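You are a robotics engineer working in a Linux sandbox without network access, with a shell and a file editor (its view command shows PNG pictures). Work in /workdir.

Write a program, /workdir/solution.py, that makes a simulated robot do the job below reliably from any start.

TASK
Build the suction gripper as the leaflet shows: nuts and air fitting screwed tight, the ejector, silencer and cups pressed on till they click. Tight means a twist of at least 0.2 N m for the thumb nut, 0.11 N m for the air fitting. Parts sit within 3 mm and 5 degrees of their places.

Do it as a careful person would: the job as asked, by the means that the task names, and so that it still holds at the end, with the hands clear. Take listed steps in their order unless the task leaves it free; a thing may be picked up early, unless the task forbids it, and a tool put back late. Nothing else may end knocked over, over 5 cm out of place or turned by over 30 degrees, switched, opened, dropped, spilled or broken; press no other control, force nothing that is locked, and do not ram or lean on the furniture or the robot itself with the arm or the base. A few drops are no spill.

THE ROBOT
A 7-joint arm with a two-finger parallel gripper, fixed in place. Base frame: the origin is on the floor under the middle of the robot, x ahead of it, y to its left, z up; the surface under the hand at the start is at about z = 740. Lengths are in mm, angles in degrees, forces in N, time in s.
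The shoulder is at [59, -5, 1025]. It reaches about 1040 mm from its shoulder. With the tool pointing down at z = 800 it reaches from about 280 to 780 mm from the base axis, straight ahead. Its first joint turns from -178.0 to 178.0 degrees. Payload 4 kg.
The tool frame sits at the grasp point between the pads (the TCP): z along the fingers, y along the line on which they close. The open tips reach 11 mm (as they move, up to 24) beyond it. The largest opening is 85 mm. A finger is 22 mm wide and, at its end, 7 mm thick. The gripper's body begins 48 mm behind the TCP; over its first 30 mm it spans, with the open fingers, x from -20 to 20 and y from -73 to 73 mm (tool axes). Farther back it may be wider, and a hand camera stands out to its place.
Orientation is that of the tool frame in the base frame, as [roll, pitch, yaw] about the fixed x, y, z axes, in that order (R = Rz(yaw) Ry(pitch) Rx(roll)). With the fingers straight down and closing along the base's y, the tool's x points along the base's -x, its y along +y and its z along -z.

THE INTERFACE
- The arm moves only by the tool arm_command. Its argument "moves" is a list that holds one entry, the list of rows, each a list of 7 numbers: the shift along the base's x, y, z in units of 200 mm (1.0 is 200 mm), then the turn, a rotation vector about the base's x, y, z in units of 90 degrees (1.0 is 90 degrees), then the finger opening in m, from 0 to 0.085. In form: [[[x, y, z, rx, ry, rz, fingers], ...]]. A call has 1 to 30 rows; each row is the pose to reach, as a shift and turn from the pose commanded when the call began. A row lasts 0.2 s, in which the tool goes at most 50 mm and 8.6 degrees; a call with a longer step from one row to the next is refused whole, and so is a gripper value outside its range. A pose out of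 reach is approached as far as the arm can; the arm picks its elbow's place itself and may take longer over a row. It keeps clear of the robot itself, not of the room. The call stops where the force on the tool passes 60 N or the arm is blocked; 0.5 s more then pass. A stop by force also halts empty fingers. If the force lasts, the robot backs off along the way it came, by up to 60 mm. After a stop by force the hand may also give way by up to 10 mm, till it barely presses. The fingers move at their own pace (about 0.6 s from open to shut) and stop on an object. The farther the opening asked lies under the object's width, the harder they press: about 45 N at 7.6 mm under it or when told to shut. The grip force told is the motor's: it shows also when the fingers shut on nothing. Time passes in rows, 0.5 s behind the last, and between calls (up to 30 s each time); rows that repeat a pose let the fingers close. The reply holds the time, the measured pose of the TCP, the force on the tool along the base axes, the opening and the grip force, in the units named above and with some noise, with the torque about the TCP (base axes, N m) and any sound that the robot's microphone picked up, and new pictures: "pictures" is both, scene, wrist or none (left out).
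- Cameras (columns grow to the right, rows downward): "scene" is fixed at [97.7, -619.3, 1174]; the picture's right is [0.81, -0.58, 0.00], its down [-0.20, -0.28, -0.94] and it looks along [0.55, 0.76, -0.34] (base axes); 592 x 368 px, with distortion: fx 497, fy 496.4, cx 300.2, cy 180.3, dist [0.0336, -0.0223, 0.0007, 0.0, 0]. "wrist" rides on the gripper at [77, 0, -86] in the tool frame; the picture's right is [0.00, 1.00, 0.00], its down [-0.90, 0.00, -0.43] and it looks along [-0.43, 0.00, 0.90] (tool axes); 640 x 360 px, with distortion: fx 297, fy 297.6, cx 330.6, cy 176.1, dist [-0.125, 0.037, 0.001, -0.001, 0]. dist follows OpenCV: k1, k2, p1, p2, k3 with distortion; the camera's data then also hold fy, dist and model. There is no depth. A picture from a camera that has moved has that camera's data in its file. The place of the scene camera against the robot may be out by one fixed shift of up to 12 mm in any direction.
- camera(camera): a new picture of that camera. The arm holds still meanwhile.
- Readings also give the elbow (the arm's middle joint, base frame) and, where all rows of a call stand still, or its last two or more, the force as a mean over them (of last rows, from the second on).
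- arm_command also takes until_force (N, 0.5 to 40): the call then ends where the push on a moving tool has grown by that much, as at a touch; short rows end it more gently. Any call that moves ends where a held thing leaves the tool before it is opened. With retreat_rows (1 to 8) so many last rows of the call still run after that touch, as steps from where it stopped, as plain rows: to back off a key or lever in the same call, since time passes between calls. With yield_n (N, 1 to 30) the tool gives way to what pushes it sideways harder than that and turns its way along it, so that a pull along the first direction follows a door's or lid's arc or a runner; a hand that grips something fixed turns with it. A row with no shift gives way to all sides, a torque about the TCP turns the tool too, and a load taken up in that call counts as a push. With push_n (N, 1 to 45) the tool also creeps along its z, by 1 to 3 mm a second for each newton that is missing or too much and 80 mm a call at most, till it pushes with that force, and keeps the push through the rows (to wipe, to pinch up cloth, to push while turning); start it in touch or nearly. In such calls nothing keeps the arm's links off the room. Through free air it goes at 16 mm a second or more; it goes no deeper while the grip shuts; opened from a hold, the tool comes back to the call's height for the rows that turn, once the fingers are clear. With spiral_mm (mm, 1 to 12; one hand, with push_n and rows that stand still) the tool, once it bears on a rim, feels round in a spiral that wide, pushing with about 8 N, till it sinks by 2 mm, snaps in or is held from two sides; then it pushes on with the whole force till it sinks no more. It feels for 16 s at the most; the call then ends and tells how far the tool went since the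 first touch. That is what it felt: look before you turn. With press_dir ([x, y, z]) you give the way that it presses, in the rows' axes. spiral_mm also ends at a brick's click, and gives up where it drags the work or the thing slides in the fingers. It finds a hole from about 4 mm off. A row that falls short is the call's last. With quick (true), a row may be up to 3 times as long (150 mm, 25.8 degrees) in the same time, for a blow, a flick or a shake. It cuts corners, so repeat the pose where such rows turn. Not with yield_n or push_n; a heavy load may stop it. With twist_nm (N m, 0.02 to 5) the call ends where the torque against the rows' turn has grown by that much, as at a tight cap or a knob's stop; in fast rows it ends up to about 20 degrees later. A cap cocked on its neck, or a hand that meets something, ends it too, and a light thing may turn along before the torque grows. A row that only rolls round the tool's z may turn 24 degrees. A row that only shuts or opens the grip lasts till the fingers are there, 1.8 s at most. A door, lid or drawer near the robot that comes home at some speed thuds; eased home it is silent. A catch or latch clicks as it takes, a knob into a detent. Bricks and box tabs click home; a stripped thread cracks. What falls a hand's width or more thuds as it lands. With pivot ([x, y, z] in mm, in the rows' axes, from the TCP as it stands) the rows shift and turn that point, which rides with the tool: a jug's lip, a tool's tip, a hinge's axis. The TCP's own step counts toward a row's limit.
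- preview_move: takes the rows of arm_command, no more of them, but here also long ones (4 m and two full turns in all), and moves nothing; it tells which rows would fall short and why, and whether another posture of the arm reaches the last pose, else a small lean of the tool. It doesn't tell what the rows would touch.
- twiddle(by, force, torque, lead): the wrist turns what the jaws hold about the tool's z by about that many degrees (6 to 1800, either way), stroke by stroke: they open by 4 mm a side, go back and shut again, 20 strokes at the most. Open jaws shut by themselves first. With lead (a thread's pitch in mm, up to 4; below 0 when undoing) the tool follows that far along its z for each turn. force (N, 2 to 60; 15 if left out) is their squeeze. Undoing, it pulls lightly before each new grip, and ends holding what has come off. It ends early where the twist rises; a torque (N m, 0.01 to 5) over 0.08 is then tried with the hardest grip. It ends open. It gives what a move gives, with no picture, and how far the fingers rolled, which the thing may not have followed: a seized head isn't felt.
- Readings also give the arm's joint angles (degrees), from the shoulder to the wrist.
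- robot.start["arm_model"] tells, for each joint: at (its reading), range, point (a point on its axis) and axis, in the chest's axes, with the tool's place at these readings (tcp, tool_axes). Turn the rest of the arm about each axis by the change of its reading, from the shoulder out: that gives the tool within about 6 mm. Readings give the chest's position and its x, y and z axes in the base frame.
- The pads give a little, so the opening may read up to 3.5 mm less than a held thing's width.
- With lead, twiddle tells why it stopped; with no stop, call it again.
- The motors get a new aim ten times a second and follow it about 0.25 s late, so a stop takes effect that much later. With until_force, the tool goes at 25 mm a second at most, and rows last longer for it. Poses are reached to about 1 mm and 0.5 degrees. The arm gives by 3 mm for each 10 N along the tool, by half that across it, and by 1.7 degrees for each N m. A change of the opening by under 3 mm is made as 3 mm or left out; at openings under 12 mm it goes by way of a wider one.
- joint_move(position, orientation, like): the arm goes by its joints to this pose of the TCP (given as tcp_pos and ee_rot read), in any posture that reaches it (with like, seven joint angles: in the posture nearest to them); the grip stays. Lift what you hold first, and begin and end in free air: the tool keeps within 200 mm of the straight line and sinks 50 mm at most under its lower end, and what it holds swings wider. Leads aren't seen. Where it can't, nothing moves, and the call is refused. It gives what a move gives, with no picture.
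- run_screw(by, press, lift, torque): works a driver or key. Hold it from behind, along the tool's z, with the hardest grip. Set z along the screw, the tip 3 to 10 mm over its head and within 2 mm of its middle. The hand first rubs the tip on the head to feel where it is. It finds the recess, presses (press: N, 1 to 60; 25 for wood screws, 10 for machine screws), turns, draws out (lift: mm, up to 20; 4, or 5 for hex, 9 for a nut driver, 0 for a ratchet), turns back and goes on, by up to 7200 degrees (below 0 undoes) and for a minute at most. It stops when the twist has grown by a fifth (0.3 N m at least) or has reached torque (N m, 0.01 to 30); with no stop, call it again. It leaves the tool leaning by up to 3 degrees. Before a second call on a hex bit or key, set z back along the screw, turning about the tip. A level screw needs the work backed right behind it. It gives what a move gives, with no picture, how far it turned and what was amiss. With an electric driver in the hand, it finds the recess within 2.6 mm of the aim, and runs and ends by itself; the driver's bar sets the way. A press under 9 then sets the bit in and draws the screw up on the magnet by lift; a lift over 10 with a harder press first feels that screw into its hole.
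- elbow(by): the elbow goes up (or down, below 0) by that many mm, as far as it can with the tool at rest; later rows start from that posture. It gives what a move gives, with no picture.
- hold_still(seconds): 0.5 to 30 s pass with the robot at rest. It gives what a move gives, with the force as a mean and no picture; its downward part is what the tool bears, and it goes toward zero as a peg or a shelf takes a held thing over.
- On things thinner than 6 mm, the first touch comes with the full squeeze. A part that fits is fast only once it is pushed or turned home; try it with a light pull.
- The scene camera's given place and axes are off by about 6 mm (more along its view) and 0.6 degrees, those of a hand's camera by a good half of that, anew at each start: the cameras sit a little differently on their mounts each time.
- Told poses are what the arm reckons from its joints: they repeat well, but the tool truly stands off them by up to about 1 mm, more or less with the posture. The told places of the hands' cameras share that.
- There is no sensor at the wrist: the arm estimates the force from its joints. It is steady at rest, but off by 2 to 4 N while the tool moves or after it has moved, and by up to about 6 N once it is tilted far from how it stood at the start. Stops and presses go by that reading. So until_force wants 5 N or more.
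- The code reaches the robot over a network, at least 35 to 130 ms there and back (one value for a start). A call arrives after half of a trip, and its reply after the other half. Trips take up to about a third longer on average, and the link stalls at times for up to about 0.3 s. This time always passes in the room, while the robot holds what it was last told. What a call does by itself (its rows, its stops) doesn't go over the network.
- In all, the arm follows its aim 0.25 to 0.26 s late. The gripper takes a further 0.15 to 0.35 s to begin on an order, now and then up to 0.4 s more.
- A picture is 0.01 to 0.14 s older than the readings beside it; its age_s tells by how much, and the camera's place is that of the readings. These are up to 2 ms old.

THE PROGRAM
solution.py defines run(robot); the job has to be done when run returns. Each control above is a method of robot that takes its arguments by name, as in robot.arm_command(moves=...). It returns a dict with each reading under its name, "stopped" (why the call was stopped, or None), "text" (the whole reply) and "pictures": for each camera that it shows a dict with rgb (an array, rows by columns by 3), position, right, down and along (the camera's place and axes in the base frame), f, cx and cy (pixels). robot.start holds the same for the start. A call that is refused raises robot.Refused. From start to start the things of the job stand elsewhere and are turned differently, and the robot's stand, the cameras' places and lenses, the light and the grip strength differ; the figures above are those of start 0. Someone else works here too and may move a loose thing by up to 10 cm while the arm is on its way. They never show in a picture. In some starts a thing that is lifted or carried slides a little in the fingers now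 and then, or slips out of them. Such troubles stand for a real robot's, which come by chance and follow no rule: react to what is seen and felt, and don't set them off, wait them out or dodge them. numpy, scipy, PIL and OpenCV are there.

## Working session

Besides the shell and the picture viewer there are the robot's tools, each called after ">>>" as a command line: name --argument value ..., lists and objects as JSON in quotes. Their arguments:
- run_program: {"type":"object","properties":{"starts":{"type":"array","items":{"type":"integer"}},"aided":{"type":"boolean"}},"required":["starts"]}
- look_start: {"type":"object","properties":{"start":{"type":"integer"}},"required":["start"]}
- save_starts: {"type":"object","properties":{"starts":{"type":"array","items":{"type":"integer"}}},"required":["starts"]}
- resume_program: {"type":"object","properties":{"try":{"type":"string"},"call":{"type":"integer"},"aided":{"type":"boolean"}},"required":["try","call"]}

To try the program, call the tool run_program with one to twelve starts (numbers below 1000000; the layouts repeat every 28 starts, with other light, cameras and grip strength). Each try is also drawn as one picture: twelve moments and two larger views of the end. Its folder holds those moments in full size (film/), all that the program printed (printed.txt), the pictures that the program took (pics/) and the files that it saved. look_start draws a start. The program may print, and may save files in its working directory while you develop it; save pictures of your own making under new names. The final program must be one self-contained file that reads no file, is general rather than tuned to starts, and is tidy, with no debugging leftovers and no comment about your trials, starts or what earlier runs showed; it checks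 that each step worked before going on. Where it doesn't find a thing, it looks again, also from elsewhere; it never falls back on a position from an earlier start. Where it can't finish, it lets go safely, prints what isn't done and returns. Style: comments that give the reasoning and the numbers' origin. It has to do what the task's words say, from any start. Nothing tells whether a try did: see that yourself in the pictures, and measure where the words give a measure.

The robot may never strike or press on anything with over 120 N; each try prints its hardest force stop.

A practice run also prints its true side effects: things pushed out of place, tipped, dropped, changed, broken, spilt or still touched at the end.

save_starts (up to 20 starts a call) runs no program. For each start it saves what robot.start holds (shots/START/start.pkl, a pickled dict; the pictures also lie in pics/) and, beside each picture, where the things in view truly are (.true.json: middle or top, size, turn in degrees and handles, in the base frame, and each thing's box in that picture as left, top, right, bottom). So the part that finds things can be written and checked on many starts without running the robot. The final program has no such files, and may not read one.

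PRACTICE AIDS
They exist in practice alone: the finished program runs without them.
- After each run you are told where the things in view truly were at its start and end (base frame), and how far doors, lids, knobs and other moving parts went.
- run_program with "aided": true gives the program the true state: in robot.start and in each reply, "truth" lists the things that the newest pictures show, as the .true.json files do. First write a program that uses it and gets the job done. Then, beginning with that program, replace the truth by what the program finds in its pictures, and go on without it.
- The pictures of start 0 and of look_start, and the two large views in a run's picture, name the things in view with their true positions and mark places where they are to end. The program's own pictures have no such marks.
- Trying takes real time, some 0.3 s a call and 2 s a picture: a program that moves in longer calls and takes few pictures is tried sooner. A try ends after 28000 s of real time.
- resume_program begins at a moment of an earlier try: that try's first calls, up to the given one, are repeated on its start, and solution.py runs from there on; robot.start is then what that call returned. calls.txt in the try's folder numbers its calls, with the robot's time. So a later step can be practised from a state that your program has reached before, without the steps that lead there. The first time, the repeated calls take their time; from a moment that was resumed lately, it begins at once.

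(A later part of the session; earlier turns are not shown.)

```bash
cd /workdir && cat src/50_part.py
```

```text
# ---------------------------------------------------------------- the small parts

# How a contour shows in a picture.
BY_COLOUR, BY_CONTRAST, DARK_INSIDE = 0, 1, 2


class Kind:
    """A turned part. Heights count from the end that goes down.

    spot        radius of the patch of colour that gives it away
    profile     its outline as (height, radius)
    grips       heights of the finger tips when it is taken for fitting, best first
    coloured    the range of heights that has the colour, the rest being steel
    holes       (height, radius) of dark holes in its ends
    either_end  whether it may go in both ways round
    may_drop    how far it may fall upright without toppling
    give        how far under its widest radius a pad still bears on it
    squash      how much narrower it gets in the full grip
    """

    def __init__(self, name, colour, spot, profile, grips, coloured=(-1, 99), holes=(), either_end=False,
                 may_drop=0.0, give=0.5, squash=0.0):
        self.name, self.colour, self.spot, self.either_end = name, colour, spot, either_end
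        self.grips, self.may_drop, self.give, self.squash = grips, may_drop, give, squash
        heights, self.radii = np.array(profile, float).T
        self.length, self.radius = heights[-1], self.radii.max()
        self.heights = heights + 1e-3 * np.arange(len(heights))
        self.coloured, self.holes = coloured, holes
        self.mark = (max(coloured[0], 0) + min(coloured[1], self.length)) / 2
        self.contours = None

    def radius_at(self, height):
        return np.interp(height, self.heights, self.radii, left=0, right=0)

    def first_hit(self, points, eye):
        """For rays from the eye through the points: whether they meet the part, how far beyond
        the points, and whether that spot is coloured."""
        beyond = np.arange(-self.length - self.radius, self.length + self.radius, 0.5)
        path = points[:, None] + unit(points - eye)[:, None] * beyond[:, None]
        inside = np.hypot(path[..., 0], path[..., 1]) < self.radius_at(path[..., 2])
        first, hit = inside.argmax(1), inside.any(1)
        height = path[np.arange(len(points)), first, 2]
        coloured = hit & (height > self.coloured[0]) & (height < self.coloured[1])
        return hit, np.where(hit, beyond[first], np.inf), coloured

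    def contour(self, slant):
        """72 points of the contours seen from 190 mm at `slant` degrees off the axis (towards +y):
        place, outward normal, how the contour shows, and the length that each point stands for."""
        eye = np.array([0, 190 * np.sin(np.radians(slant)), 190 * np.cos(np.radians(slant)) + self.length / 2])
        points, tangents, holes = [], [], []
        for index, (height, radius) in enumerate([*zip(self.heights, self.radii), *self.holes]):
            for way in heading(np.linspace(0, 360, int(4.2 * radius), endpoint=False)):
                points.append(radius * way + height * UP)
                tangents.append(np.cross(way, UP))
                holes.append(index >= len(self.heights))
        for side in (-1, 1):
            for height in np.arange(0.75, self.length, 1.5):
                points.append([side * self.radius_at(height), 0, height])
                tangents.append([side * (self.radius_at(height + 0.2) - self.radius_at(height - 0.2)), 0, 0.4])
                holes.append(False)
        points, holes = np.array(points), np.array(holes)
        normals = np.cross(unit(tangents), unit(points - eye))
        lengths = 1.5 * norm(normals)
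        normals = unit(normals)
        normals[holes] *= np.sign(np.sum(normals * points * [1, 1, 0], -1))[holes, None]
        # Rays just inside and outside each point tell whether it shows, and how.
        hit_in, depth_in, colour_in = self.first_hit(points - 0.4 * normals, eye)
        hit_out, depth_out, colour_out = self.first_hit(points + 0.4 * normals, eye)
        normals[~holes & np.where(colour_in != colour_out, colour_out, hit_out & ~hit_in)] *= -1
        outer = (hit_in != hit_out) | (colour_in != colour_out)
        in_front = np.minimum(depth_in, depth_out) > -1.5
        corner = in_front & hit_in & hit_out & (np.abs(points[:, 1]) > 0.01) & (np.minimum(depth_in, depth_out) < 1.5)
        shows = np.where(holes, DARK_INSIDE, np.where(colour_in != colour_out, BY_COLOUR, BY_CONTRAST))
        lengths *= np.where(holes, 2.0 * corner, np.where(outer, 1.0, 0.4 * corner))
        picks = np.searchsorted(np.cumsum(lengths), (np.arange(72) + 0.5) / 72 * lengths.sum())
        return points[picks] - self.length / 2 * UP, normals[picks], shows[picks], lengths.sum() / 72

    def evidence(self, view, centres, axes, width):
        """How well a view bears out each of many poses, probing `width` mm to both sides of the
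        contours: the sum over the contour's length, and the length that was in sight."""
        if self.contours is None:
            self.contours = [np.array(c, np.float32) for c in zip(*map(self.contour, range(0, 181, 10)))]
        centres, axes = view.eye.to_local(centres), axes @ view.eye.axes
        across = unit(np.cross(axes, centres) + 1e-6)
        frames = np.stack([across, np.cross(axes, across), axes], 1).astype(np.float32)
        points, normals, shows, length = (c[np.round(angle(axes, -centres) / 10).astype(int)] for c in self.contours)
        points, normals = points @ frames + centres[:, None].astype(np.float32), width * normals @ frames
        maps = view.maps(self.colour)
        inner, outer = (sample(maps, view.camera.pixels(points + side * normals)) for side in (-1, 1))
        colour, shade, bench = np.moveaxis(inner - outer, -1, 0)[:3]
        contrast = np.hypot(shade, bench)
        value = np.select([shows == BY_COLOUR, shows == DARK_INSIDE], [colour, np.tanh(-shade / 2)],
                          np.tanh(contrast) - 0.3 * inner[..., 2])
        seen = inner[..., 3] * outer[..., 3]
        # A stretch without an edge counts against the pose, or the longest contour would always win.
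        return length * np.sum(seen * (value - 0.2), 1), length * seen.sum(1)


# The filter measures 16 by 14 mm, but its colour ends 0.4 mm inside that outline. As it is nearly as
# wide as long, that matters for telling whether it stands or lies.
FILTER = Kind("filter", "bronze", 5.5, [(0, 7.6), (13.6, 7.6)], grips=(6, 8), either_end=True, may_drop=6)
STEM = Kind("stem", "gold", 3, [(0, 8.5), (9, 8.5), (9, 11.8), (12, 11.8), (12, 6.2), (47, 6.2), (49, 4), (58, 4)],
            grips=(24, 32), coloured=(49, 99))
NUT = Kind("thumb nut", "gold", 9, [(0, 13.5), (14, 13.5)], grips=(5.5, 7), holes=[(0, 4), (14, 4)],
           either_end=True, may_drop=6)
FITTING = Kind("air fitting", "red", 4, [(0, 6), (7, 6), (7, 10.7), (28, 10.7), (28, 9), (32, 9)], grips=(20,),
               coloured=(28.2, 99))
EJECTOR = Kind("ejector", "green", 11, [(0, 9), (22, 9), (22, 10.8), (47, 10.8), (47, 6), (55, 6)], grips=(34,))
SILENCER = Kind("silencer", "white", 9, [(0, 11.5), (27, 11.5), (30, 9)], grips=(12, 17), holes=[(0, 6.5)], may_drop=1)
CUP = Kind("cup", "blue", 11, [(0, 8.8), (9, 8.8), (11.5, 13.3), (14.5, 13.3), (16.7, 10), (19, 14.4), (22, 14.4),
                               (24, 10.5), (30, 16)], grips=(12, 17), give=3.0, squash=14.0)
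KINDS = [CUP, EJECTOR, NUT, FILTER, FITTING, STEM, SILENCER]


class Part:
    """A part's middle and its axis, which points to the end that is to go up."""

    def __init__(self, kind, centre, axis, score=0.0):
        self.kind, self.centre, self.axis, self.score = kind, np.array(centre, float), unit(axis), score

    @property
    def stands(self):
        return self.axis[2] > 0.99999

    @property
    def plausible(self):
        """True parts score 0.25 to 0.6; a lying stem less, as its steel hardly stands out."""
        return self.score > (0.08 if self.kind is STEM and not self.stands else 0.2)

    def to_base(self, frame):
        return Part(self.kind, frame.to_base(self.centre), frame.axes @ self.axis, self.score)

    def to_local(self, frame):
        return Part(self.kind, frame.to_local(self.centre), self.axis @ frame.axes, self.score)

    def at(self, height):
        return self.centre + np.multiply.outer(height - self.kind.length / 2, self.axis)

    def distance(self, points):
        """How far points lie outside the part."""
        along = np.clip((points - self.centre) @ self.axis, -self.kind.length / 2, self.kind.length / 2)
        off = points - self.centre - np.multiply.outer(along, self.axis)
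        beyond = off @ self.axis
        across = np.sqrt(np.maximum(np.sum(off ** 2, -1) - beyond ** 2, 0))
        radius = self.kind.radius_at(np.clip(along + self.kind.length / 2, 0.01, self.kind.length - 0.01))
        return np.hypot(beyond, np.maximum(across - radius, 0))

    def showing(self, view):
        """How much of the part's colour a view has where its top would be; NaN if out of sight."""
        height = min(self.kind.coloured[1], self.kind.length) - 2
        values = view.at(view.maps(self.kind.colour)[..., 0],
                         self.at(height) + 0.65 * self.kind.radius_at(height) * heading(np.arange(0, 360, 30)))
        return mean_of_seen(values) if np.isfinite(values).sum() > 3 else np.nan

    def surface(self, spacing=2.0):
        heights = np.union1d(np.arange(0, self.kind.length, spacing), self.kind.heights)
        first, second = basis(self.axis)
        ring = heading(np.arange(0, 360, 5 * spacing)) @ np.array([first, second, self.axis])
        return (self.at(heights)[:, None] + self.kind.radius_at(heights)[:, None, None] * ring).reshape(-1, 3)


class Fitter:
    """Fits one kind of part, which has to rest on the `ground` (a Relief), to some views."""

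    # Stages of the search: (probe width, scatter) in mm.
    COARSE = [(4, 3), (3.5, 2.5), (3, 2), (2.5, 1.5), (2, 1.5), (2, 1), (1.5, 1), (1.5, 0.8), (1, 0.7)]
    FINE = [(1.2, 0.8), (1, 0.6), (1, 0.5), (0.8, 0.4), (0.8, 0.4), (0.8, 0.3), (0.8, 0.25), (0.8, 0.2)]

    def __init__(self, kind, views, ground):
        self.kind, self.views, self.ground = kind, views, ground

    def rims(self, centres, axes):
        """Points on the part's rims, among them the lowest of each."""
        level = unit(np.cross(axes, UP + 1e-6))
        ring = heading(np.arange(0, 360, 45)) @ np.stack([level, np.cross(axes, level), axes], 1)
        middles = centres[:, None] + (self.kind.heights - self.kind.length / 2)[:, None] * axes[:, None]
        return (middles[:, :, None] + self.kind.radii[:, None, None] * ring[:, None]).reshape(len(centres), -1, 3)

    def misfit(self, centres, axes):
        """How far poses sink into the ground or float over it; its steps are known to 2 or 3 mm.
        Both halves of a part need a support, but the second may be a thing that is not mapped."""
        rims = self.rims(centres, axes)
        gaps = np.maximum(rims[..., 2] - self.ground.with_margin(3)[self.ground.cells(rims)], 0)
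        ahead = np.sum((rims - centres[:, None]) * (axes * [1, 1, 0] + [1e-6, 0, 0])[:, None], -1) > 0
        first, second = np.sort([np.where(half, gaps, 99).min(1) for half in (ahead, ~ahead)], 0)
        return np.maximum(self.ground.rise(rims, -2), 0) + first + np.minimum(second, 8) / 3

    def scores(self, centres, axes, width):
        total, length = np.sum([self.kind.evidence(view, centres, axes, width) for view in self.views], 0)
        return total - 0.03 * length * np.minimum(self.misfit(centres, axes), 10)

    def climb(self, centres, axes, stages, shifts=np.eye(3), swings=np.eye(3)):
        """Improves several poses side by side. At each stage it scatters trial poses round each one,
        along the given directions of shift and swing, and moves it to the mean of the best."""
        chance = np.random.default_rng(0)
        lever = np.hypot(self.kind.length / 2.5, self.kind.radius / 2)
        for width, scatter in stages:
            steps = chance.normal(0, scatter, (2, 20, 3))
            steps = np.hstack([steps, -steps])
            trial_centres = centres[:, None] + steps[0] @ shifts
            trial_axes = unit(axes[:, None] + steps[1] @ swings / lever)
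            value = self.scores(trial_centres.reshape(-1, 3), trial_axes.reshape(-1, 3), width)
            best = np.argsort(-value.reshape(len(centres), -1))[:, :6, None]
            centres = np.take_along_axis(trial_centres, best, 1).mean(1)
            axes = unit(np.take_along_axis(trial_axes, best, 1).mean(1))
        return centres, axes

    def best(self, centres, axes):
        """The best of some poses as a Part. Its score is the evidence per length of contour."""
        value = self.scores(centres, axes, 1.0)
        centre, axis = centres[value.argmax()], axes[value.argmax()]
        length = sum(self.kind.evidence(view, centre[None], axis[None], 1.0)[1][0] for view in self.views)
        if self.kind.either_end and axis[2] < 0:
            axis = -axis
        return Part(self.kind, centre, axis, value.max() / (length + 20))

    def from_spot(self, spot):
        """Fits a part, lying any way, whose coloured stretch was seen near `spot`."""
        kind, index = self.kind, np.arange(400)
        rise = 1 - index / 399 * (1 if kind.either_end else 2)
        axes = heading(137.508 * index) * np.sqrt(1 - rise ** 2)[:, None] + rise[:, None] * UP   # an even spiral
        centres = spot - (kind.mark - kind.length / 2) * axes
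        sight = sum(unit(view.eye.origin - spot) for view in self.views)
        for _ in range(2):     # a spot is least sure along the line of sight
            centres = centres + self.ground.rise(self.rims(centres, axes), 0)[:, None] * sight / sight[2]
        value = self.scores(centres, axes, 3.0)
        seeds = []
        for _ in range(7):
            seeds.append(value.argmax())
            value[angle(axes, axes[seeds[-1]]) < 25] = -np.inf
        part = self.best(*self.climb(centres[seeds], axes[seeds], self.COARSE))
        # Ends that look alike are told apart only in the fine fit, so it tries both ways round.
        part = self.best(*self.climb(np.array([part.centre] * 2), np.array([part.axis, -part.axis]), self.FINE))
        # A small tilt cannot last: the lowest thing to lean on tips a nut by 15 degrees.
        standing = self.standing(part.at(kind.mark))
        if (norm(standing.at(kind.mark) - part.at(kind.mark)) < kind.radius + 4
                and standing.score > np.interp(angle(part.axis, UP), [10, 13, 45], [0.6, 0.85, 1]) * part.score):
            return standing
        return part

    def standing(self, place):
        """Fits a part that stands on its lower end near a place."""
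        foot = self.ground.with_margin(2)[self.ground.cells(place)]
        centre = np.array([[*place[:2], foot + self.kind.length / 2]])
        stages = self.COARSE[1::2] + self.FINE + self.FINE[-2:]
        return self.best(*self.climb(centre, UP[None], stages, shifts=np.diag([1, 1, 0]), swings=np.zeros((3, 3))))


def colour_spots(kind, views, lowest, highest):
    """Places in space where the views agree on a spot of a kind's colour and size, best first."""
    images, lines = [], []
    for view in views:
        size = kind.spot * view.camera.focal[0] / (view.eye.origin[2] - lowest - 20)
        colour = view.maps(kind.colour)[..., 0] * view.free
        image = blurred(colour, size) - blurred(colour, 2 * size)
        images.append(image)
        rows, columns = np.nonzero((image > 0.07) & (image == cv2.dilate(image, np.ones((9, 9), np.uint8))))
        if len(rows):
            rays = view.camera.rays(np.column_stack([columns, rows])) @ view.eye.axes.T
            rays = rays[rays[:, 2] < -0.4]
            lengths = (np.arange(lowest, highest, 1.5) - view.eye.origin[2]) / rays[:, 2:]
            lines.append(view.eye.origin + rays[:, None] * lengths[..., None])
    if not lines:
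        return []
    lines = np.vstack(lines)
    values = np.array([view.at(np.minimum(image, 0.3), lines) for view, image in zip(views, images)])
    second = np.sort(np.nan_to_num(values), 0)[-2]            # it takes two views to fix a place
    agreement = mean_of_seen(values) + second
    rows, best = np.arange(len(lines)), agreement.argmax(1)
    return [lines[row, best[row]] for row in np.argsort(-agreement[rows, best]) if second[row, best[row]] > 0.06]


def blurred(image, size):
    """Nearly a Gaussian blur, at a cost that does not grow with its size."""
    width = 2 * int(size) + 1
    for _ in range(3):
        image = cv2.blur(image, (width, width))
    return image
```

```bash
cd /workdir && cat src/60_bench.py src/80_fetch.py
```

```text
# ---------------------------------------------------------------- the leaflet

class Seat:
    """Where a part goes on the manifold. `mouth` and `home` are the heights of the part's lower end
    over the manifold's top where it meets its seat and where it ends. `entry` is the range of depths
    under the mouth at which it stops in a light touch once it has found the seat; on the rim it stops
    higher. A thread is its pitch and the torque at which the task calls it tight. A part that does not
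    bottom in that range is let go there, and drops home."""

    def __init__(self, kind, place, mouth, home, entry, thread=None, clicks=False, bottoms=True):
        self.kind, self.place, self.mouth, self.home = kind, place, mouth, home
        self.entry, self.thread, self.clicks, self.bottoms = entry, thread, clicks, bottoms

    def part(self, manifold):
        return Part(self.kind, manifold.at(self.place, self.home + self.kind.length / 2), UP)


# The leaflet's order; the plate goes on before the nuts.
SEATS = [*(Seat(FILTER, place, 0, -24, (3.6, 5), bottoms=False) for place in BORES),
         *(Seat(STEM, place, 0, -9.5, (7, 12)) for place in BORES),
         *(Seat(NUT, place, 19, 10, (0.6, 4), thread=(1.25, 0.2)) for place in STUDS),
         Seat(FITTING, AIR_PORT, 0, -5, (0.6, 5), thread=(1.0, 0.11)),
         Seat(EJECTOR, VAC_PORT, 0, -22, (5.5, 20), clicks=True),
         Seat(SILENCER, VAC_PORT, 33, 24, (5.5, 11), clicks=True),
         *(Seat(CUP, place, 48, 39, (5.5, 12), clicks=True) for place in BORES)]


# ---------------------------------------------------------------- what is on the bench

def lying_flat(doubt):
    """The doubt about a slab that can only slide and turn on its base."""
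    return doubt, doubt, 0.01, 0.01, 0.01, doubt


def under_plate(plate):
    """The manifold's frame from that of the plate on it."""
    return Frame(plate.to_base(-np.array(PLATE_HOME)), plate.axes)


class Bench:
    """All that the pictures have told about the things on the bench."""

    def __init__(self):
        self.board, self.manifold, self.plate = new_board(), new_manifold(), new_plate()
        self.loose, self.fitted = [], []
        self.mounted, self.clamped = [], False      # the seats that are filled; whether the plate is on
        self.clutter = None

    @property
    def level(self):
        return self.board.frame.origin[2] - 10

    def plate_home(self):
        return Frame(self.manifold.frame.to_base(PLATE_HOME), self.manifold.frame.axes)

    def follow_manifold(self):
        """The manifold is loose, and what is fitted to it goes along."""
        self.fitted = [seat.part(self.manifold) for seat in self.mounted]
        if self.clamped:
            self.plate.frame = self.plate_home()

    def find_manifold(self, views, covers=(), least=0.55):
        """Follows small shifts of the manifold. Returns whether it was seen: a true fit has some
        70 % of the contour on edges, a false one 30 %."""
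        manifold, before = self.manifold, self.manifold.frame
        covers = [*covers, *(part.surface(4) for part in self.fitted)]
        share, doubt, reaches = 0, 3, (5, 2.5, 1.2)
        if self.clamped:     # the plate hides much of the manifold, so it leads; it has 0.5 mm of play
            share = self.plate.fit(views, lying_flat(doubt), reaches, covers)
            manifold.frame, doubt, reaches = under_plate(self.plate.frame), 0.5, (1.5, 1.2)
        share = max(share, manifold.fit(views, lying_flat(doubt), reaches, covers + self.plate.bodies()))
        if share < least:
            manifold.frame = before
        self.follow_manifold()
        return share >= least

    def search_manifold(self, views):
        """Finds the manifold after a larger move; under the plate, by that."""
        manifold, before = self.manifold, self.manifold.frame
        if self.clamped:
            self.plate.locate(views, before.origin, (260, 260), before.origin[2:] + 10, lying_flat(7))
            manifold.best_fit(map(under_plate, self.plate.frame.both_ways()), views, lying_flat(1), self.plate.bodies())
        else:
            manifold.locate(views, before.origin, (260, 260), before.origin[2:], lying_flat(7))
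        self.follow_manifold()
        if self.find_manifold(views):
            return True
        manifold.frame = before
        self.follow_manifold()
        return False

    def over_manifold(self, point):
        return (np.abs(self.manifold.frame.to_local(point)[:2]) < self.manifold.half).all()

    def map_clutter(self, views):
        """Whatever is neither board nor bare bench in every view is some larger thing: the bin,
        the cloth, the leaflet. Its height is a guess that rises inwards like the leaflet's slope."""
        grid = level_grid((0, 0), (420, 540), 3, -10)
        places = self.board.frame.to_base(grid)
        bare = np.any([view.at(cv2.blur(view.colour("bench"), (3, 3)), places) > 0.55 for view in views], 0)
        bare = cv2.morphologyEx(bare.astype(np.uint8), cv2.MORPH_OPEN, disc(1))
        _, patches, sizes, _ = cv2.connectedComponentsWithStats(bare)
        bare = (patches > 0) & (sizes[patches, cv2.CC_STAT_AREA] > 300)  # not the green in drawings
        front = grid[:, 0, 0][np.argmax(bare.sum(1) > 100)]              # the bench ends here
        taken = ~bare & (grid[..., 0] > front + 6) & (np.abs(grid[..., :2]) > self.board.half + 6).any(-1)
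        taken = cv2.morphologyEx(taken.astype(np.uint8), cv2.MORPH_OPEN, disc(6))   # drops the small parts
        inside = 3 * cv2.distanceTransform(taken, cv2.DIST_L2, 3)
        self.clutter = np.where(taken, np.minimum(70 + 1.2 * inside, 190), 0).astype(np.float32)

    def clutter_at(self, points):
        """How high the larger things may stand over the bench at these places."""
        cells = self.board.frame.to_local(points)[..., 1::-1] / 3 + np.array(self.clutter.shape[::-1]) // 2
        return sample(self.clutter, cells, cv2.INTER_NEAREST)

    def find_parts(self, views, centre, radius, sure=0):
        """Updates the loose parts within a circle, and returns all that the views show there. Only
        within `sure` mm of its centre are they good enough to tell that a part has gone."""
        def off(point):
            return norm((point - centre)[:2])

        found = []
        for kind in KINDS:
            tried, fits = [], []
            for spot in colour_spots(kind, views, self.level + 2, self.level + 100):
                if (off(spot) > radius + 30 or any(norm(spot - other) < kind.spot + 4 for other in tried)
                        or self.clutter_at(spot) > 95 or any(part.distance(spot) < 3 for part in self.fitted + found)):
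                    continue
                tried.append(spot)
                near = [view for view in views if view.sees(spot)]
                near.sort(key=lambda view: norm(view.eye.origin - spot))
                fits.append(Fitter(kind, near[:4], self.ground(spot)).from_spot(spot))
            for part in sorted(fits, key=lambda part: -part.score):
                overlaps = any(min(other.distance(part.centre), part.distance(other.centre)) < 3
                               for other in self.fitted + found)
                # What seems to lie well inside a larger thing is the cloth or a drawing on the leaflet.
                if part.plausible and not overlaps and self.clutter_at(part.centre) < 85:
                    found.append(part)
        found = [part for part in found if off(part.centre) < radius]
        known = [part for part in self.loose if off(part.centre) >= sure
                 and all(norm(part.centre - other.centre) > 12 for other in found)]
        for part in known:                   # one that was missed is doubtful, but still an obstacle
            part.score *= 0.5 if off(part.centre) < radius else 1
        # The kit has no spares, so any more than the open seats take are illusions or have gone. But
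        # as the new find may be the illusion, it does not push a well-seen part off the map.
        ranked = sorted(found + known, key=lambda part: -part.score - 0.15 * (part in found))
        self.loose = []
        for kind in filter(self.lacking, KINDS):
            for rank, part in enumerate(part for part in ranked if part.kind is kind):
                if rank < self.lacking(kind) or (part in known and part.score > 0.24):
                    self.loose.append(part)
        return found

    def lacking(self, kind):
        """How many parts of a kind are still to be fitted."""
        return sum(seat.kind is kind and seat not in self.mounted for seat in SEATS)

    def ground(self, place):
        """What a loose part may rest on near a place."""
        return Relief(self, place, (80, 80), 1, self.fitted)


class Relief:
    """A height map of a piece of the bench."""

    def __init__(self, bench, centre, half, cell, parts, slabs=None, clutter=False):
        grid = level_grid(centre[:2], half, cell, bench.level)
        self.corner, self.cell, self.grid = grid[0, 0, :2], cell, grid
        self.heights = (bench.level + (bench.clutter_at(grid) if clutter else 0 * grid[..., 2])).astype(np.float32)
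        for slab in (bench.board, bench.manifold, bench.plate) if slabs is None else slabs:
            up = slab.frame.axes[:, 2]
            for box in slab.boxes:
                top = grid + UP * ((box[5] - (grid - slab.frame.origin) @ up) / up[2])[..., None]
                local = slab.frame.to_local(top)[..., :2]
                covered = ((local > box[[0, 2]]) & (local < box[[1, 3]])).all(-1)
                self.heights[covered] = np.maximum(self.heights, top[..., 2])[covered]
        for part in parts:
            points = part.surface(1.0)
            points = points[(np.abs(points[:, :2] - centre[:2]) < half).all(1)]
            layer = np.zeros_like(self.heights)
            np.maximum.at(layer, self.cells(points), points[:, 2])
            if len(points):
                layer = cv2.morphologyEx(layer, cv2.MORPH_CLOSE, disc(part.kind.radius // cell + 1))   # fills its top
                self.heights = np.maximum(self.heights, layer)
        self.widened = {}

    def cells(self, points):
        return tuple(np.clip(((points[..., k] - self.corner[k]) / self.cell + 0.5).astype(np.int32), 0, size - 1)
                     for k, size in enumerate(self.heights.shape))

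    def with_margin(self, margin):
        """The map with everything widened by a margin, or narrowed by one below 0."""
        if margin not in self.widened:
            change = cv2.dilate if margin > 0 else cv2.erode
            self.widened[margin] = change(self.heights, disc(abs(margin) / self.cell))
        return self.widened[margin]

    def rise(self, points, margin):
        """How far each set of points has to go up to be above the map."""
        return np.max(self.with_margin(margin)[self.cells(points)] - points[..., 2], -1)


# ---------------------------------------------------------------- getting a part into the hand

# Surveys to try in turn for a part that is missing: (spread, twist).
SEARCHES = [(1.0, 0), (1.35, 0), (1.15, 30), (0.8, -30)]


class Fetcher(Rover):
    """Finds parts, stands them up where needed, and takes them upright."""

    def __init__(self, robot):
        super().__init__(robot)
        self.held = self.grasp = None        # the part in the hand, in tool axes, and its grasp
        self.squash = 0.0

    def inspect(self, place, distance=170):
        """Looks at the parts round a place from three sides."""
        views = self.look_round(place, distance)
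        self.bench.find_parts(views, place, 0.42 * distance, sure=45 if distance < 200 else 0)

    def plan(self, part, failed=(), lean=0.0, without=()):
        return plan_grasp(Room(self.arm, self.bench, part.centre, leave_out=(part, *without)), part, failed, lean)

    def choose(self, kind, failed):
        """The part of a kind to take next: one that lies on the work, else the easiest. Doubtful
        finds and parts that have been tried come last."""
        bench = self.bench

        def cost(part):
            grasp = self.plan(part, failed)
            return ((grasp.cost if grasp else 99) + 30 * ramp(part.score, 0.27, 0.2)
                    - 60 * (bench.over_manifold(part.centre) and part.score > 0.27)
                    + 8 * sum(norm(tried.pos - part.centre) < 50 for tried in failed))

        for search in [*SEARCHES, None]:
            parts = [part for part in bench.loose if part.kind is kind]
            if parts:
                return min(parts, key=cost)
            if search:
                bench.find_parts(self.survey(*search), bench.board.frame.origin, 600)
        raise Unfinished(f"no {kind.name} was found")

    def in_the_way(self, part, grasp):
        """A neighbour that leaves no good grasp of a part, and the grasp to move that one with."""
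        cost = grasp.cost if grasp else np.inf
        for other in self.bench.loose:
            if cost > 26 and other is not part and other.distance(part.centre) < 60:
                freed, moving = self.plan(part, without=(other,)), self.plan(other)
                if freed and moving and max(freed.cost, moving.cost) < cost - 10:
                    return other, moving
        return None

    def fetch(self, kind, lean):
        """Ends with a part upright in a hand that has this lean."""
        bench, failed, place = self.bench, [], None
        for _ in range(24):
            if place is None:
                place = self.choose(kind, failed).centre
            self.inspect(place)
            near = [part for part in bench.loose if part.kind is kind and norm(part.centre - place) < 45]
            if not near:                     # moved by someone, or rolled away
                self.inspect(place, 330)     # takes in 14 cm round the place
                place = None
                continue
            part = min(near, key=lambda part: norm(part.centre - place))
            grasp = self.plan(part, failed, lean)
            taken, grasp = self.in_the_way(part, grasp) or (part, grasp)
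            if grasp is None:
                raise Unfinished(f"there is no room to take the {kind.name}")
            try:
                self.take(taken, grasp)
            except Mishap:
                failed.append(grasp)
                self.recover()
                place = None if len(failed) % 3 == 0 else part.centre
                continue
            # What lay on the manifold may have sunk into a bore, so it is seen anew on the board.
            if taken is part and grasp.purpose == FIT and not bench.over_manifold(part.centre):
                return
            try:
                place = self.put_down()
            except Mishap:
                place = self.recover()
            place = place if taken is part else part.centre
        raise Unfinished(f"the {kind.name} could not be taken")

    def approach(self, grasp):
        """To a grasp, feeling its way from where the hand comes near anything."""
        arm, pos, rot, way = self.arm, grasp.pos, grasp.rot, ways_in(grasp.rot)
        self.grasp, arm.opening = grasp, grasp.opening
        room, points = Room(arm, self.bench, pos, cell=3), pos + hand_points(grasp.opening, 1.5) @ rot.T
        back = next((back for back in range(20, 80, 10) if room.is_clear(points + back * way)), 80)
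        self.go(arm.within_reach(pos[None] + back * way, rot[None])[0], rot)
        if arm.line(pos + 6 * way, rot, step=4, rest=1, until_force=9):
            arm.line(pos, rot, step=2, rest=2, until_force=8)
        if norm(arm.pos - pos) > 2.5:
            raise Mishap("the hand met something")

    def shut(self, squash=0.0):
        self.squash = squash
        self.arm.set_fingers(0)
        self.check_grip()

    def check_grip(self):
        """The pads give a little and a cup a lot; the sizes are known to 2 mm."""
        if not -2.5 - self.squash < self.arm.width - self.grasp.width < 2:
            raise Mishap("the fingers do not hold what they should")

    def take(self, part, grasp):
        """Grips a part, works out how it sits in the hand, and lifts it."""
        arm = self.arm
        self.approach(grasp)
        held = part.to_local(arm.tool)
        self.shut(part.kind.squash)
        self.bench.loose.remove(part)
        by_ends = abs(held.axis[1]) > 0.7
        held.centre[1], held.axis = 0, unit(held.axis * ([0, 1, 0] if by_ends else [1, 0, 1]))   # the pads centre it
        held.centre[2] += tip_reach(arm.width) - tip_reach(grasp.width)   # and carry it along
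        if part.kind.either_end and held.axis[2] > 0:
            held.axis = -held.axis
        if not self.bench.over_manifold(part.centre):
            arm.shift(12 * UP, step=6)
        elif not arm.shift(12 * UP, step=1.5, until_force=7):
            raise Mishap("the part sits fast")
        self.held, self.load = held, held.surface(4)
        self.check_grip()

    def carry(self, pos, rot, **options):
        self.go(pos, rot, **options)
        self.check_grip()

    def put_down(self, doubt=0.0):
        """Stands or lays the held part on a free spot; it may hang lower than reckoned by `doubt`.
        Returns where it is."""
        arm, held, grasp = self.arm, self.held, self.grasp
        goal = plan_put_down(arm, self.bench, held, grasp)
        self.go(goal.pos + (10 + doubt) * UP, goal.rot, rest=2)
        arm.line(goal.pos - (0 if grasp.drop else 4) * UP, goal.rot, step=1.5, rest=2, until_force=6)
        if arm.width < 3:
            raise Mishap("the part has slipped out")
        part = held.to_base(arm.tool)
        self.release(goal.opening)
        self.bench.loose.append(part)
        return part.centre

    def release(self, opening, rise=30, **options):
        arm = self.arm
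        self.held, self.grasp, self.load = None, None, np.zeros((0, 3))
        if opening != arm.opening:
            arm.set_fingers(opening)
        arm.shift(rise * ways_in(arm.rot), step=15, **options)

    def recover(self):
        """Empties the hand after a mishap, and returns the place where the part may be."""
        arm = self.arm
        arm.shift(0, rest=3)                 # fingers that have lost their part take a moment to meet
        if self.held is not None and arm.width > 3:
            self.load = np.vstack([self.load, self.load - 20 * arm.rot[2]])
            with suppress(Mishap):
                arm.shift(25 * UP, step=5)
                return self.put_down(20)
        place = np.array([*arm.pos[:2], self.bench.level + 20])
        self.release(arm.opening or max(self.grasp.opening if self.grasp else 0, arm.width + 8))
        return place
```

```bash
cd /workdir && cat tmp/lg.sh tmp/pv.py; ls runs | tail -15; tmp/lg.sh 022_start147 160 235 230
```

```text
#!/bin/sh
# lg.sh run from to [width]: compact log between calls
awk -v a="#$2" -v b="#$3" '$1==a{p=1} p{print} $1==b{exit}' /workdir/runs/$1/log.txt | sed "s/stopped in row \([0-9]*\): the force on the tool changed.*/STOP\1/; s/arm_c //; s/'until_force'/uf/; s/  */ /g; s/\[ /[/g" | grep -v "^ *[<>] inspect\|< back_off\|> back_off\|< fetch\|> take" | cut -c1-${4:-170}
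import sys,glob,cv2,numpy as np,pickle
# pv.py cols scale crop(x0,y0,x1,y1|-) run:call ...
def files(run):
    d=glob.glob(f'/workdir/runs/{run}')[0]; log=pickle.load(open(d+'/log.pkl','rb')); ns=[n for n,c,a,r,p in log if p]
    fs=sorted(glob.glob(d+'/pics/*_wrist.png'),key=lambda f:int(f.split('/')[-1].split('_')[0]))
    return dict(zip(ns,fs[len(fs)-len(ns):]))
if __name__=='__main__':
    cols,sc=int(sys.argv[1]),float(sys.argv[2]); ims=[]
    for a in sys.argv[4:]:
        if ':' in a: run,a=a.split(':'); F=files(run)
        im=cv2.imread(F[int(a)])
        if sys.argv[3]!='-': x0,y0,x1,y1=map(int,sys.argv[3].split(',')); im=im[y0:y1,x0:x1]
        im=cv2.resize(im,None,fx=sc,fy=sc,interpolation=cv2.INTER_AREA if sc<1 else cv2.INTER_CUBIC); cv2.putText(im,a,(2,14),0,.5,(0,255,255)); ims.append(im)
    while len(ims)%cols: ims.append(ims[0]*0)
    cv2.imwrite('/workdir/tmp/a.png',np.vstack([np.hstack(ims[i:i+cols]) for i in range(0,len(ims),cols)]))
021_start135
021_start137
021_start138
022_start140
022_start141
022_start142
022_start143
022_start144
022_start146
022_start147
022_start148
022_start150
022_start153
022_start154
022_start157
 #160 t472.1 2 [632.6 -19.2 880.5] F [-0.3 -0.4 -1.9] w12.0 g40.2 
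 #161 t478.8 30 {uf: 6} [632.9 -19.5 841.8] F [-0.4 0. -2.1] w12.0 g40.0 
 #162 t482.6 18 {uf: 6} [632.8 -19.4 827.8] F [-1.1 0.1 -1.8] w12.0 g39.9 STOP16
#163 t483.9 1 [633. -19.4 827.9] F [-0.8 0.1 -0.6] w24.4 g0.0 
#164 t485.5 5 [633.1 -18.9 888. ] F [-0.1 -0.6 -0.6] w24.4 g0.0 
=== STEP 10 fit thumb nut (-78, -21.5)
> fetch thumb nut 0.00
 > choose thumb nut ()
 < plan_grasp <G0 [476.7 290.2 779.3] lean0 yaw-75 w27/40 c0.0 d0.0>
 < plan_grasp <G1 [648.5 292.4 767.9] lean39 yaw-91 w27/40 c19.3 d3.7>
 < choose <thumb nut [476.7 290.2 757. ] ax[0 0 100] s0.44>
 #165 t491.7 20 [471.3 203.6 833.6] F [0.6 -0.5 -1.2] w85.1 g0.0 PIC 
 #166 t494.1 8 [522.4 323. 820.4] F [0.1 -0.4 -1.3] w85.1 g0.0 PIC 
 #167 t496.6 8 [392.9 314.4 833.4] F [0.3 0.5 0.1] w85.1 g0.0 PIC 
 found 1s <thumb nut [476.4 289.6 757. ] ax[0 0 100] s0.39> | gone thumb nut
 < plan_grasp <G0 [476.4 289.6 779.3] lean0 yaw-75 w27/40 c0.0 d0.0>
 > in_the_way <thumb nut [476.4 289.6 757. ] ax[0 0 100] s0.39> <G0 [476.4 289.6 779.3] lean0 yaw-75 w27/40 c0.0 d0.0>
 #168 t502.5 19 [475.9 289.6 799. ] F [0.2 -0.4 0.7] w40.5 g0.0 
 #169 t504.1 5 {uf: 9} [476.1 289.9 785. ] F [-0.3 -0.1 0. ] w40.5 g0.0 
 #170 t505.8 5 {uf: 8} [476.8 289.6 779.3] F [-0.9 0.2 0.2] w40.5 g0.1 
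 #171 t507.4 1 [476.9 289.7 779.4] F [-0.7 0.3 0.3] w27.6 g39.7 
 #172 t508.7 3 [476.5 289.2 791.2] F [-0.4 -0.2 -1.9] w27.6 g39.8 
> hover thumb nut (-78, -21.5)
 #173 t512.6 14 [632.8 58.6 846.6] F [0.2 0.5 -0.5] w27.6 g39.9 PIC 
 slab [92 38] 1 [632.9 -18.1 798.2] yaw-90.49 tilt0.0 share0.52
 slab [95. 63.1] 1 [654.3 -18.7 788.2] yaw-90.54 tilt0.0 share0.58
< hover ([633.5 59.4 836.4],.)
> enter [633.5 59.4 836.4] (0.60,4) 6 True
 #174 t513.7 2 [633.2 59.1 846.4] F [-0.1 0.9 -0.8] w27.6 g40.0 
 #175 t517.1 15 {uf: 6} [633. 58.8 835.1] F [0.3 -0.4 0.6] w27.1 g40.0 STOP14
> screw thumb nut (-78, -21.5) [633.5 59.4 836.4]
 #176 t576.6 twidd {'by': 750, 'torque': 0.32, 'lead': 1.25} [633.2 58.8 833.1] F [0.7 -0.1 -0.6] w41.2 g0.0 Tz-0.09 yaw-105.1 {'fingers rolled': 750.0, 'strokes': 6} 
 #177 t577.6 2 [632.6 59.7 832.1] F [0.5 -0.4 -0.2] w41.2 g0.1 
 #178 t637.2 twidd {'by': 750, 'torque': 0.32, 'lead': 1.25} [632.8 58.8 829.9] F [0.3 0.1 -0.3] w41.2 g0.0 Tz-0.02 yaw-135.5 {'fingers rolled': 750.0, 'strokes': 5} 
 #179 t638.2 2 [633.8 59.1 829.8] F [0.3 0.3 0.1] w41.2 g0.2 
 #180 t705.9 twidd {'by': 750, 'torque': 0.32, 'lead': 1.25} [633.3 58.5 827.2] F [1.3 0.2 -0.4] w41.2 g0.1 Tz-0.02 yaw-43.0 {'fingers rolled': 669.0, 'strokes': 6} the twist at the wrist rose to the torque asked for
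#181 t707.6 5 [632.5 57.8 872.7] F [0.2 0.4 -1.3] w41.2 g0.2 PIC 
 [thum 1.00]=== STEP 11 fit thumb nut (78, -21.5)
> fetch thumb nut 0.00
 > choose thumb nut ()
 < plan_grasp <G1 [648.5 292.4 767.9] lean39 yaw-91 w27/40 c19.3 d3.7>
 < choose <thumb nut [648.9 307.2 754.5] ax[2 99 16] s0.32>
 #182 t711.0 11 [632.1 222. 831.5] F [0.7 0.8 -0.9] w85.1 g0.0 PIC 
 #183 t713.7 9 [730.6 350.8 913.6] F [-0.1 0.5 -0.6] w85.1 g0.1 PIC 
 #184 t716.7 11 [568.6 342.1 830.8] F [1.9 0.6 -0.8] w85.1 g0.0 PIC 
 found 0s <thumb nut [648.9 305.5 753.8] ax[3 100 0] s0.26> | gone thumb nut
 < plan_grasp <G1 [648.5 292. 768.2] lean40 yaw-91 w27/40 c19.9 d5.0>
 > in_the_way <thumb nut [648.9 305.5 753.8] ax[3 100 0] s0.26> <G1 [648.5 292. 768.2] lean40 yaw-91 w27/40 c19.9 d5.0>
 #185 t722.6 21 [648.4 291.9 788.1] F [-0.9 0.7 -2.4] w40.5 g0.0 
 #186 t724.2 5 {uf: 9} [648.4 291.9 774.2] F [-2.3 -0.1 -1.4] w40.5 g0.0 
 #187 t726.0 5 {uf: 8} [648.7 291.9 768.4] F [-1.1 -0.2 -0.9] w40.5 g0.1 
 #188 t727.2 1 [648.7 291.8 768.4] F [-1.2 -0.3 -0.7] w27.1 g40.0 
 #189 t728.4 3 [648.3 292.1 781. ] F [-1.4 -0.5 -3.6] w27.1 g40.0 
 > put_down
 < plan_put_down <G1 [617. 229.3 775.8] lean50 yaw-60 w27/39 c1.7 d5.0>
 #190 t733.0 18 [616.9 228.7 785.4] F [2.6 2.3 -1.6] w27.1 g39.8 
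 #191 t735.4 9 {uf: 6} [617.2 229.6 775.8] F [2.9 2.5 -0.1] w27.1 g40.1 
 #192 t736.7 1 [617.2 229.6 775.9] F [2.9 2.5 0.2] w39.1 g0.0 
 #193 t738.1 4 [617. 229.3 805.9] F [3.9 2.7 -1.2] w39.1 g0.1 
 < put_down [624.5 216.9 762.2]
 #194 t740.5 elbow {'by': 300} [617.1 229.5 806.2] F [2.7 2.8 -0.5] w39.1 g0.1 {'out of reach, approached as far as the arm can': 'row 1'} 
 #195 t744.4 16 [598.2 133.4 838.8] F [-1. 0.5 0.3] w84.9 g0.1 PIC 
 #196 t746.9 8 [677. 237.7 824.8] F [-0.3 0.8 -0.6] w85.1 g0.0 PIC 
 #197 t749.3 8 [548.9 260.5 839.2] F [-0.7 1.2 -0.8] w84.9 g0.1 PIC 
 found 1s <thumb nut [624.2 217. 757.1] ax[0 0 100] s0.41> | gone thumb nut
 < plan_grasp <G0 [624.2 217. 779.3] lean0 yaw-75 w27/40 c0.0 d0.0>
 > in_the_way <thumb nut [624.2 217. 757.1] ax[0 0 100] s0.41> <G0 [624.2 217. 779.3] lean0 yaw-75 w27/40 c0.0 d0.0>
 #198 t755.2 18 [623.9 217.5 798.9] F [0.7 0.5 1.7] w40.5 g0.1 
 #199 t756.8 5 {uf: 9} [624.5 216.5 785.4] F [0.8 0.2 0. ] w40.5 g0.0 
 #200 t758.6 6 {uf: 8} [624.3 216.9 779. ] F [1.4 0.4 0.1] w40.5 g0.0 
 #201 t759.9 1 [624.4 216.9 779.3] F [1.4 0.5 0.4] w28.1 g39.9 
 #202 t761.1 3 [623.9 216.8 791.7] F [0.4 0.6 -2.6] w28.1 g39.7 
> hover thumb nut (78, -21.5)
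 #203 t765.5 16 [631.5 -96.6 846.5] F [0.5 0.7 -1.8] w28.1 g39.6 PIC 
 slab [92 38] 1 [633.4 -18.3 798.2] yaw-90.28 tilt0.0 share0.58
 slab [95. 63.1] 1 [654.7 -18.7 788.2] yaw-90.44 tilt0.0 share0.60
< hover ([632.6 -96.7 836. ],.)
> enter [632.6 -96.7 836. ] (0.60,4) 6 True
 #204 t766.5 2 [632.7 -96.3 846.1] F [0.7 0.5 -1.4] w28.1 g40.1 
 #205 t770.2 15 {uf: 6} [632.9 -96.6 829.8] F [-1.1 -0.2 -0.3] w28.1 g39.8 
 !! enter Mishap('the part does not find its seat')
PRINT Mishap: the part does not find its seat
=== STEP 12 clear_up
> recover
 #206 t771.6 4 [633. -96.6 830. ] F [-1.2 -0. -0.2] w28.1 g40.3 
 #207 t773.5 6 [632.3 -96.6 855. ] F [0. 1. -2.6] w28.1 g39.8 
 > put_down 20
 < plan_put_down <G0 [624.3 216.5 779. ] lean0 yaw-75 w27/39 c1.7 d0.0>
 #208 t777.7 15 [624.6 215.9 809. ] F [0.2 0.6 -1.2] w28.1 g39.5 
 #209 t783.0 25 {uf: 6} [624.1 216.4 779.2] F [0.7 1. 1.6] w28.1 g39.9 STOP23
 #210 t784.2 1 [624. 216.3 779.1] F [0.7 1. 1.4] w38.9 g0.1 
 #211 t785.5 3 [624.1 216.3 809.7] F [-0.1 1.4 -1.9] w38.9 g0.0 
 < put_down [624.1 216.6 757.3]
< recover [624.1 216.6 757.3]
> audit
 #212 t789.3 14 [599.4 -117.2 962.3] F [1.4 1.3 -0.6] w85.1 g0.1 PIC 
 #213 t791.9 9 [765.8 -21.2 942.8] F [1. 1.4 -0.1] w85.1 g0.1 PIC 
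 #214 t794.5 9 [604.7 82.8 962.2] F [0.4 0.4 -1.4] w85.1 g0.2 PIC 
 slab [92 38] 3 [633.2 -18.7 798.2] yaw-90.29 tilt0.0 share0.81
 slab [95. 63.1] 3 [654.3 -18.9 788.2] yaw-90.17 tilt0.0 share0.77
 found 4s | gone
 [cup 0.00] [cup nan] [cup 0.00] [cup 0.00] [cup nan] [cup 0.00] [cup 0.00] [cup 0.00] [cup 0.00] [cup 0.00] [cup 0.00] [cup 0.00] [sile 0.10] [sile 0.58] [sile 0.00] [ejec 0.00] [ejec 0.00] [ejec 0.00] [air 0.00] [air 0.00] [air 
 #215 t800.4 7 [625.1 75.5 999. ] F [-0.2 0.7 -0.9] w85.1 g0.0 PIC 
 #216 t802.0 elbow {'by': 300} [625. 75.8 999.3] F [0.3 1.1 -0.1] w85.1 g0.2 {'out of reach, approached as far as the arm can': 'row 1'} 
 #217 t804.4 8 [748.8 265.8 994.7] F [1. 0.7 -0.4] w85.1 g0.1 PIC 
 #218 t807.2 10 [529.4 321.6 999.2] F [0.4 0.3 -0.1] w85.1 g0.1 PIC 
 found 2s <thumb nut [623.8 216.9 757.1] ax[0 0 100] s0.36> | gone thumb nut
=== STEP 13 fit thumb nut (78, -21.5)
> fetch thumb nut 0.00
 > choose thumb nut ()
 < plan_grasp <G0 [623.8 216.9 779.3] lean0 yaw-75 w27/40 c0.0 d0.0>
 < choose <thumb nut [623.8 216.9 757.1] ax[0 0 100] s0.36>
 #219 t813.2 11 [597.7 133.6 833.9] F [0.3 1.3 -0.7] w85.1 g0.0 PIC 
 #220 t815.6 8 [676.5 237.7 820. ] F [0.3 1. -0.6] w85.1 g0.1 PIC 
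 #221 t818.0 8 [548.3 260.6 833.8] F [0.2 1.3 -0.6] w85.1 g0.1 PIC 
 found 1s <thumb nut [623.9 216.6 757.1] ax[0 0 100] s0.42> | gone thumb nut
 < plan_grasp <G0 [623.9 216.6 779.3] lean0 yaw-75 w27/40 c0.0 d0.0>
 > in_the_way <thumb nut [623.9 216.6 757.1] ax[0 0 100] s0.42> <G0 [623.9 216.6 779.3] lean0 yaw-75 w27/40 c0.0 d0.0>
 #222 t824.2 18 [623.7 216.7 799.4] F [1.4 0.7 -0.4] w40.7 g0.1 
 #223 t825.8 5 {uf: 9} [624.4 216.6 785.2] F [0.7 0.6 -0.3] w40.7 g0.0 
 #224 t827.5 5 {uf: 8} [624.1 216.4 779. ] F [0.5 0.6 0.8] w40.7 g0.1 
 #225 t828.9 1 [624. 216.4 779.2] F [0.1 1. 0.2] w28.1 g39.8 
 #226 t830.2 3 [623.7 216.2 791.3] F [0.5 0.2 -0.9] w28.1 g39.7 
> hover thumb nut (78, -21.5)
 #227 t834.5 16 [632.5 -97.1 845.9] F [0.3 0.4 -0.6] w28.1 g39.8 PIC 
 slab [92 38] 1 [633. -18.5 798.2] yaw-90.01 tilt0.0 share0.64
 slab [95. 63.1] 1 [654.2 -19. 788.2] yaw-90.13 tilt0.0 share0.71
< hover ([632.6 -97.2 836. ],.)
> enter [632.6 -97.2 836. ] (0.60,4) 6 True
 #228 t835.6 2 [632.5 -97.1 845.6] F [0.1 0.7 -0.4] w28.1 g40.4 
 #229 t839.3 15 {uf: 6} [632.6 -97.5 829.8] F [1.8 0.8 -0.2] w28.1 g39.7 
 !! enter Mishap('the part does not find its seat')
PRINT Mishap: the part does not find its seat
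=== STEP 14 clear_up
> recover
 #230 t840.7 4 [632.6 -97.5 830. ] F [1.6 0.8 -0.2] w28.1 g40.0 
 #231 t842.6 6 [632.4 -97.2 855.7] F [0.4 1. -1.6] w28.1 g39.5 
 > put_down 20
 < plan_put_down <G0 [624.5 216.4 779. ] lean0 yaw-60 w27/39 c1.7 d0.0>
 #232 t846.9 15 [624.1 216.5 808.4] F [0.6 0.9 -0.2] w28.1 g39.6 
 #233 t852.5 25 {uf: 6} [624.9 217.1 779.2] F [-1.1 0.9 6.9] w28.1 g39.8 STOP25
 #234 t853.7 1 [624.9 217.1 779.2] F [-0.3 1.1 1.5] w38.9 g0.1 
 #235 t855.0 3 [625. 217.1 809.9] F [0.9 1.6 -0.6] w38.9 g0.0 
```

```bash
cd /workdir && python3 tmp/pv.py 3 2 200,60,460,300 022_start147:165 166 167 195 196 197 173 203 227 && cat tmp/st.py; python3 tmp/st.py '022_*' | cut -c1-260
```

```text
import sys,glob,re,pickle,numpy as np,collections
D=collections.defaultdict(list)
for d in sorted(sum([glob.glob('/workdir/runs/'+a) for a in sys.argv[1:]],[])):
    L=open(d+'/log.txt').read().split('\n'); kind=None; mode=None
    for i,l in enumerate(L):
        m=re.search(r'=== STEP \d+ (\w+) ?([a-z ]*)',l)
        if m:
            v=re.match(r' \[(\w+) ([\d.na]+)\]===',l)
            if v: D['show '+v[1]].append(v[2].lstrip('0'))
            kind=m[2].strip() or m[1]
        m=re.search(r'> enter \[ *([\d.-]+) +([\d.-]+) +([\d.-]+) *\]',l)
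        if m:
            z=float(m[3]); ds=[]
            for k in L[i+1:]:
                if not k.lstrip().startswith('#') or not k.startswith(' '*(len(l)-len(l.lstrip())+1)): break
                if 'until_force' in k: ds.append('%.1f'%(z-float(re.search(r'\} \[ *[\d.-]+ +[\d.-]+ +([\d.-]+)',k)[1])))
            D['depth '+kind].append('/'.join(ds))
        if '> screw' in l:
            t=[]
            for k in L[i+1:]:
                if '===' in k or '!!' in k: break
                m=re.search(r"rolled': ([\d.-]+)",k)
                if m: t.append(float(m[1]))
            D['turn '+kind].append('%d'%sum(t))
        if '> press' in l:
            f='none'
            for k in L[i+1:]:
                if '===' in k or '!!' in k: break
                if 'heard' in k: m=re.search(r"push_n': (\d+)",k); f=m[1] if m else 'x'; break
            D['snap '+kind].append(f)
for k in sorted(D): print(k+':',' '.join(D[k]))
depth air fitting: 2.1 2.4 2.1 2.2 2.1 2.6 2.4 2.3 2.1 2.1 2.2
depth cup: 8.6 7.8 7.7 7.9 7.6 7.7 8.8 7.8 7.9 7.9 8.2 8.1 9.2 8.0 8.7 7.5 7.6 7.3 7.9 8.3 7.7 7.8 6.6 7.7 7.4 7.7 7.5 7.7 8.0 8.7 7.3 8.7 7.2 8.8 7.6 7.8 8.3 7.8 8.0 7.5 7.6 7.9 7.7 7.7
depth ejector: 14.0 14.7 16.3 2.7/15.2 2.6/14.6 2.8/2.0/14.9 15.0 14.8 15.4 14.8 14.9
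depth filter: 4.6 4.7 5.0 4.5 4.6 4.8 4.5 4.6 4.7 5.3 5.2 4.9 4.9 4.8 4.4 4.8 4.6 4.4 4.1 4.6 4.0 4.3 3.9 4.2 4.9 4.9 4.4 4.5 4.2 4.9 4.7 4.8 4.8 4.2 4.7 4.7 4.5 4.5 4.3 4.3 4.8 5.0 4.6 4.7 4.3 4.6 4.9 5.1
depth fit_plate: 31.8/46.1 31.7/46.3 32.1/46.6 32.4/45.6 32.4/42.6/35.3/42.7/9.5/36.3/42.8/35.9/42.5/36.0/42.6/35.4/42.8/35.6/42.9/35.1/42.7/35.5/42.7/35.4/42.7/36.1/42.8/35.7/42.8/36.1/42.7/35.8/42.5/35.8/42.8/35.6/42.9/35.8/42.9 31.9/46.8 31.8/45.9 31.9/45.9
depth silencer: 8.0 7.5 7.8 8.3 7.7 8.2 8.1 8.1 7.9 -9.5 8.6 8.3
depth stem: 9.3 9.5 9.4 9.4 9.1 9.5 9.6 9.4 9.3 9.7 9.6 10.2 9.4 9.3 9.7 6.2/6.2/6.2/-0.7/6.1/6.1/6.4/6.3/6.3/6.1/-1.8/6.3/6.1/-1.0/6.5/-1.6/6.2/6.2 9.5 9.1 9.2 9.4 9.7 9.0 9.6 9.6 9.3 9.3 9.4 9.6 9.8 9.8 9.7 9.7 9.3 9.5 9.2 9.4 9.3 9.6 9.6 9.3 9.2 10.0 9.6 6.
depth thumb nut: 1.3 1.8 1.2 1.1 1.2 1.2 1.3 -0.3/-0.7/-0.8/-0.4/-0.4/-1.0/-1.7/-1.7/-1.7/-3.1/-1.8/-2.2/-3.4/-2.0/-2.4/-3.2/-2.1/-2.9 1.3 1.2 -1.0/-1.9/-3.1/-1.8/-3.7/-3.3/-3.4/-4.9 1.3 1.4 -0.2/1.3 1.3 6.2 6.2 5.8 5.9 6.4 5.9 6.5 6.3 6.1 5.9 6.3 6.4 6.2 6.4 
show cup: 1.00 1.00 .99 1.00 1.00 1.00 1.00 1.00 1.00 1.00 .99 1.00 1.00 1.00 1.00 1.00 1.00 1.00 .99 1.00 1.00 1.00 .99 .99 1.00 1.00 1.00 .99 1.00 1.00 1.00 1.00 1.00 1.00 .98 .99 1.00 1.00 1.00 1.00 1.00 1.00 1.00 1.00
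show ejec: 1.00 1.00 1.00 1.00 1.00 1.00 1.00 1.00 1.00 1.00 1.00
show sile: 1.00 1.00 1.00 1.00 1.00 1.00 1.00 1.00 .99 1.00 1.00
show stem: .98 .99 1.00 1.00 1.00 1.00 1.00 1.00 1.00 1.00 1.00 1.00 1.00 1.00 1.00 1.00 .99 1.00 1.00 .99 1.00 1.00 1.00 1.00 1.00 1.00 1.00 1.00 1.00 1.00 1.00 1.00 1.00 1.00 1.00 1.00 1.00 1.00 1.00 .98 1.00 1.00 1.00 1.00 1.00 1.00 1.00 1.00
show thum: 1.00 1.00 1.00 1.00 1.00 1.00 1.00 1.00 1.00 1.00 1.00 1.00 1.00 1.00 1.00 1.00 1.00 1.00 1.00 1.00 1.00 1.00 1.00
snap cup: none 18 18 18 18 22 22 18 18 18 18 18 none 18 none 18 18 18 22 22 22 18 18 22 18 18 18 18 22 none 22 22 14 none 14 18 14 18 18 22 18 18 18 18
snap ejector: 26 30 18 18 34 22 22 22 30 18 22
snap silencer: 18 18 18 18 18 18 14 22 18 14 14
turn air fitting: 1069 1079 1063 1063 1059 1079 1080 1079 1063 1069 1069
turn thumb nut: 2162 2183 2164 2161 2188 2187 2162 2160 2186 2186 2187 2160 2169 2187 2168 2167 2159 2187 2169 2159 2167 2182 2177
```

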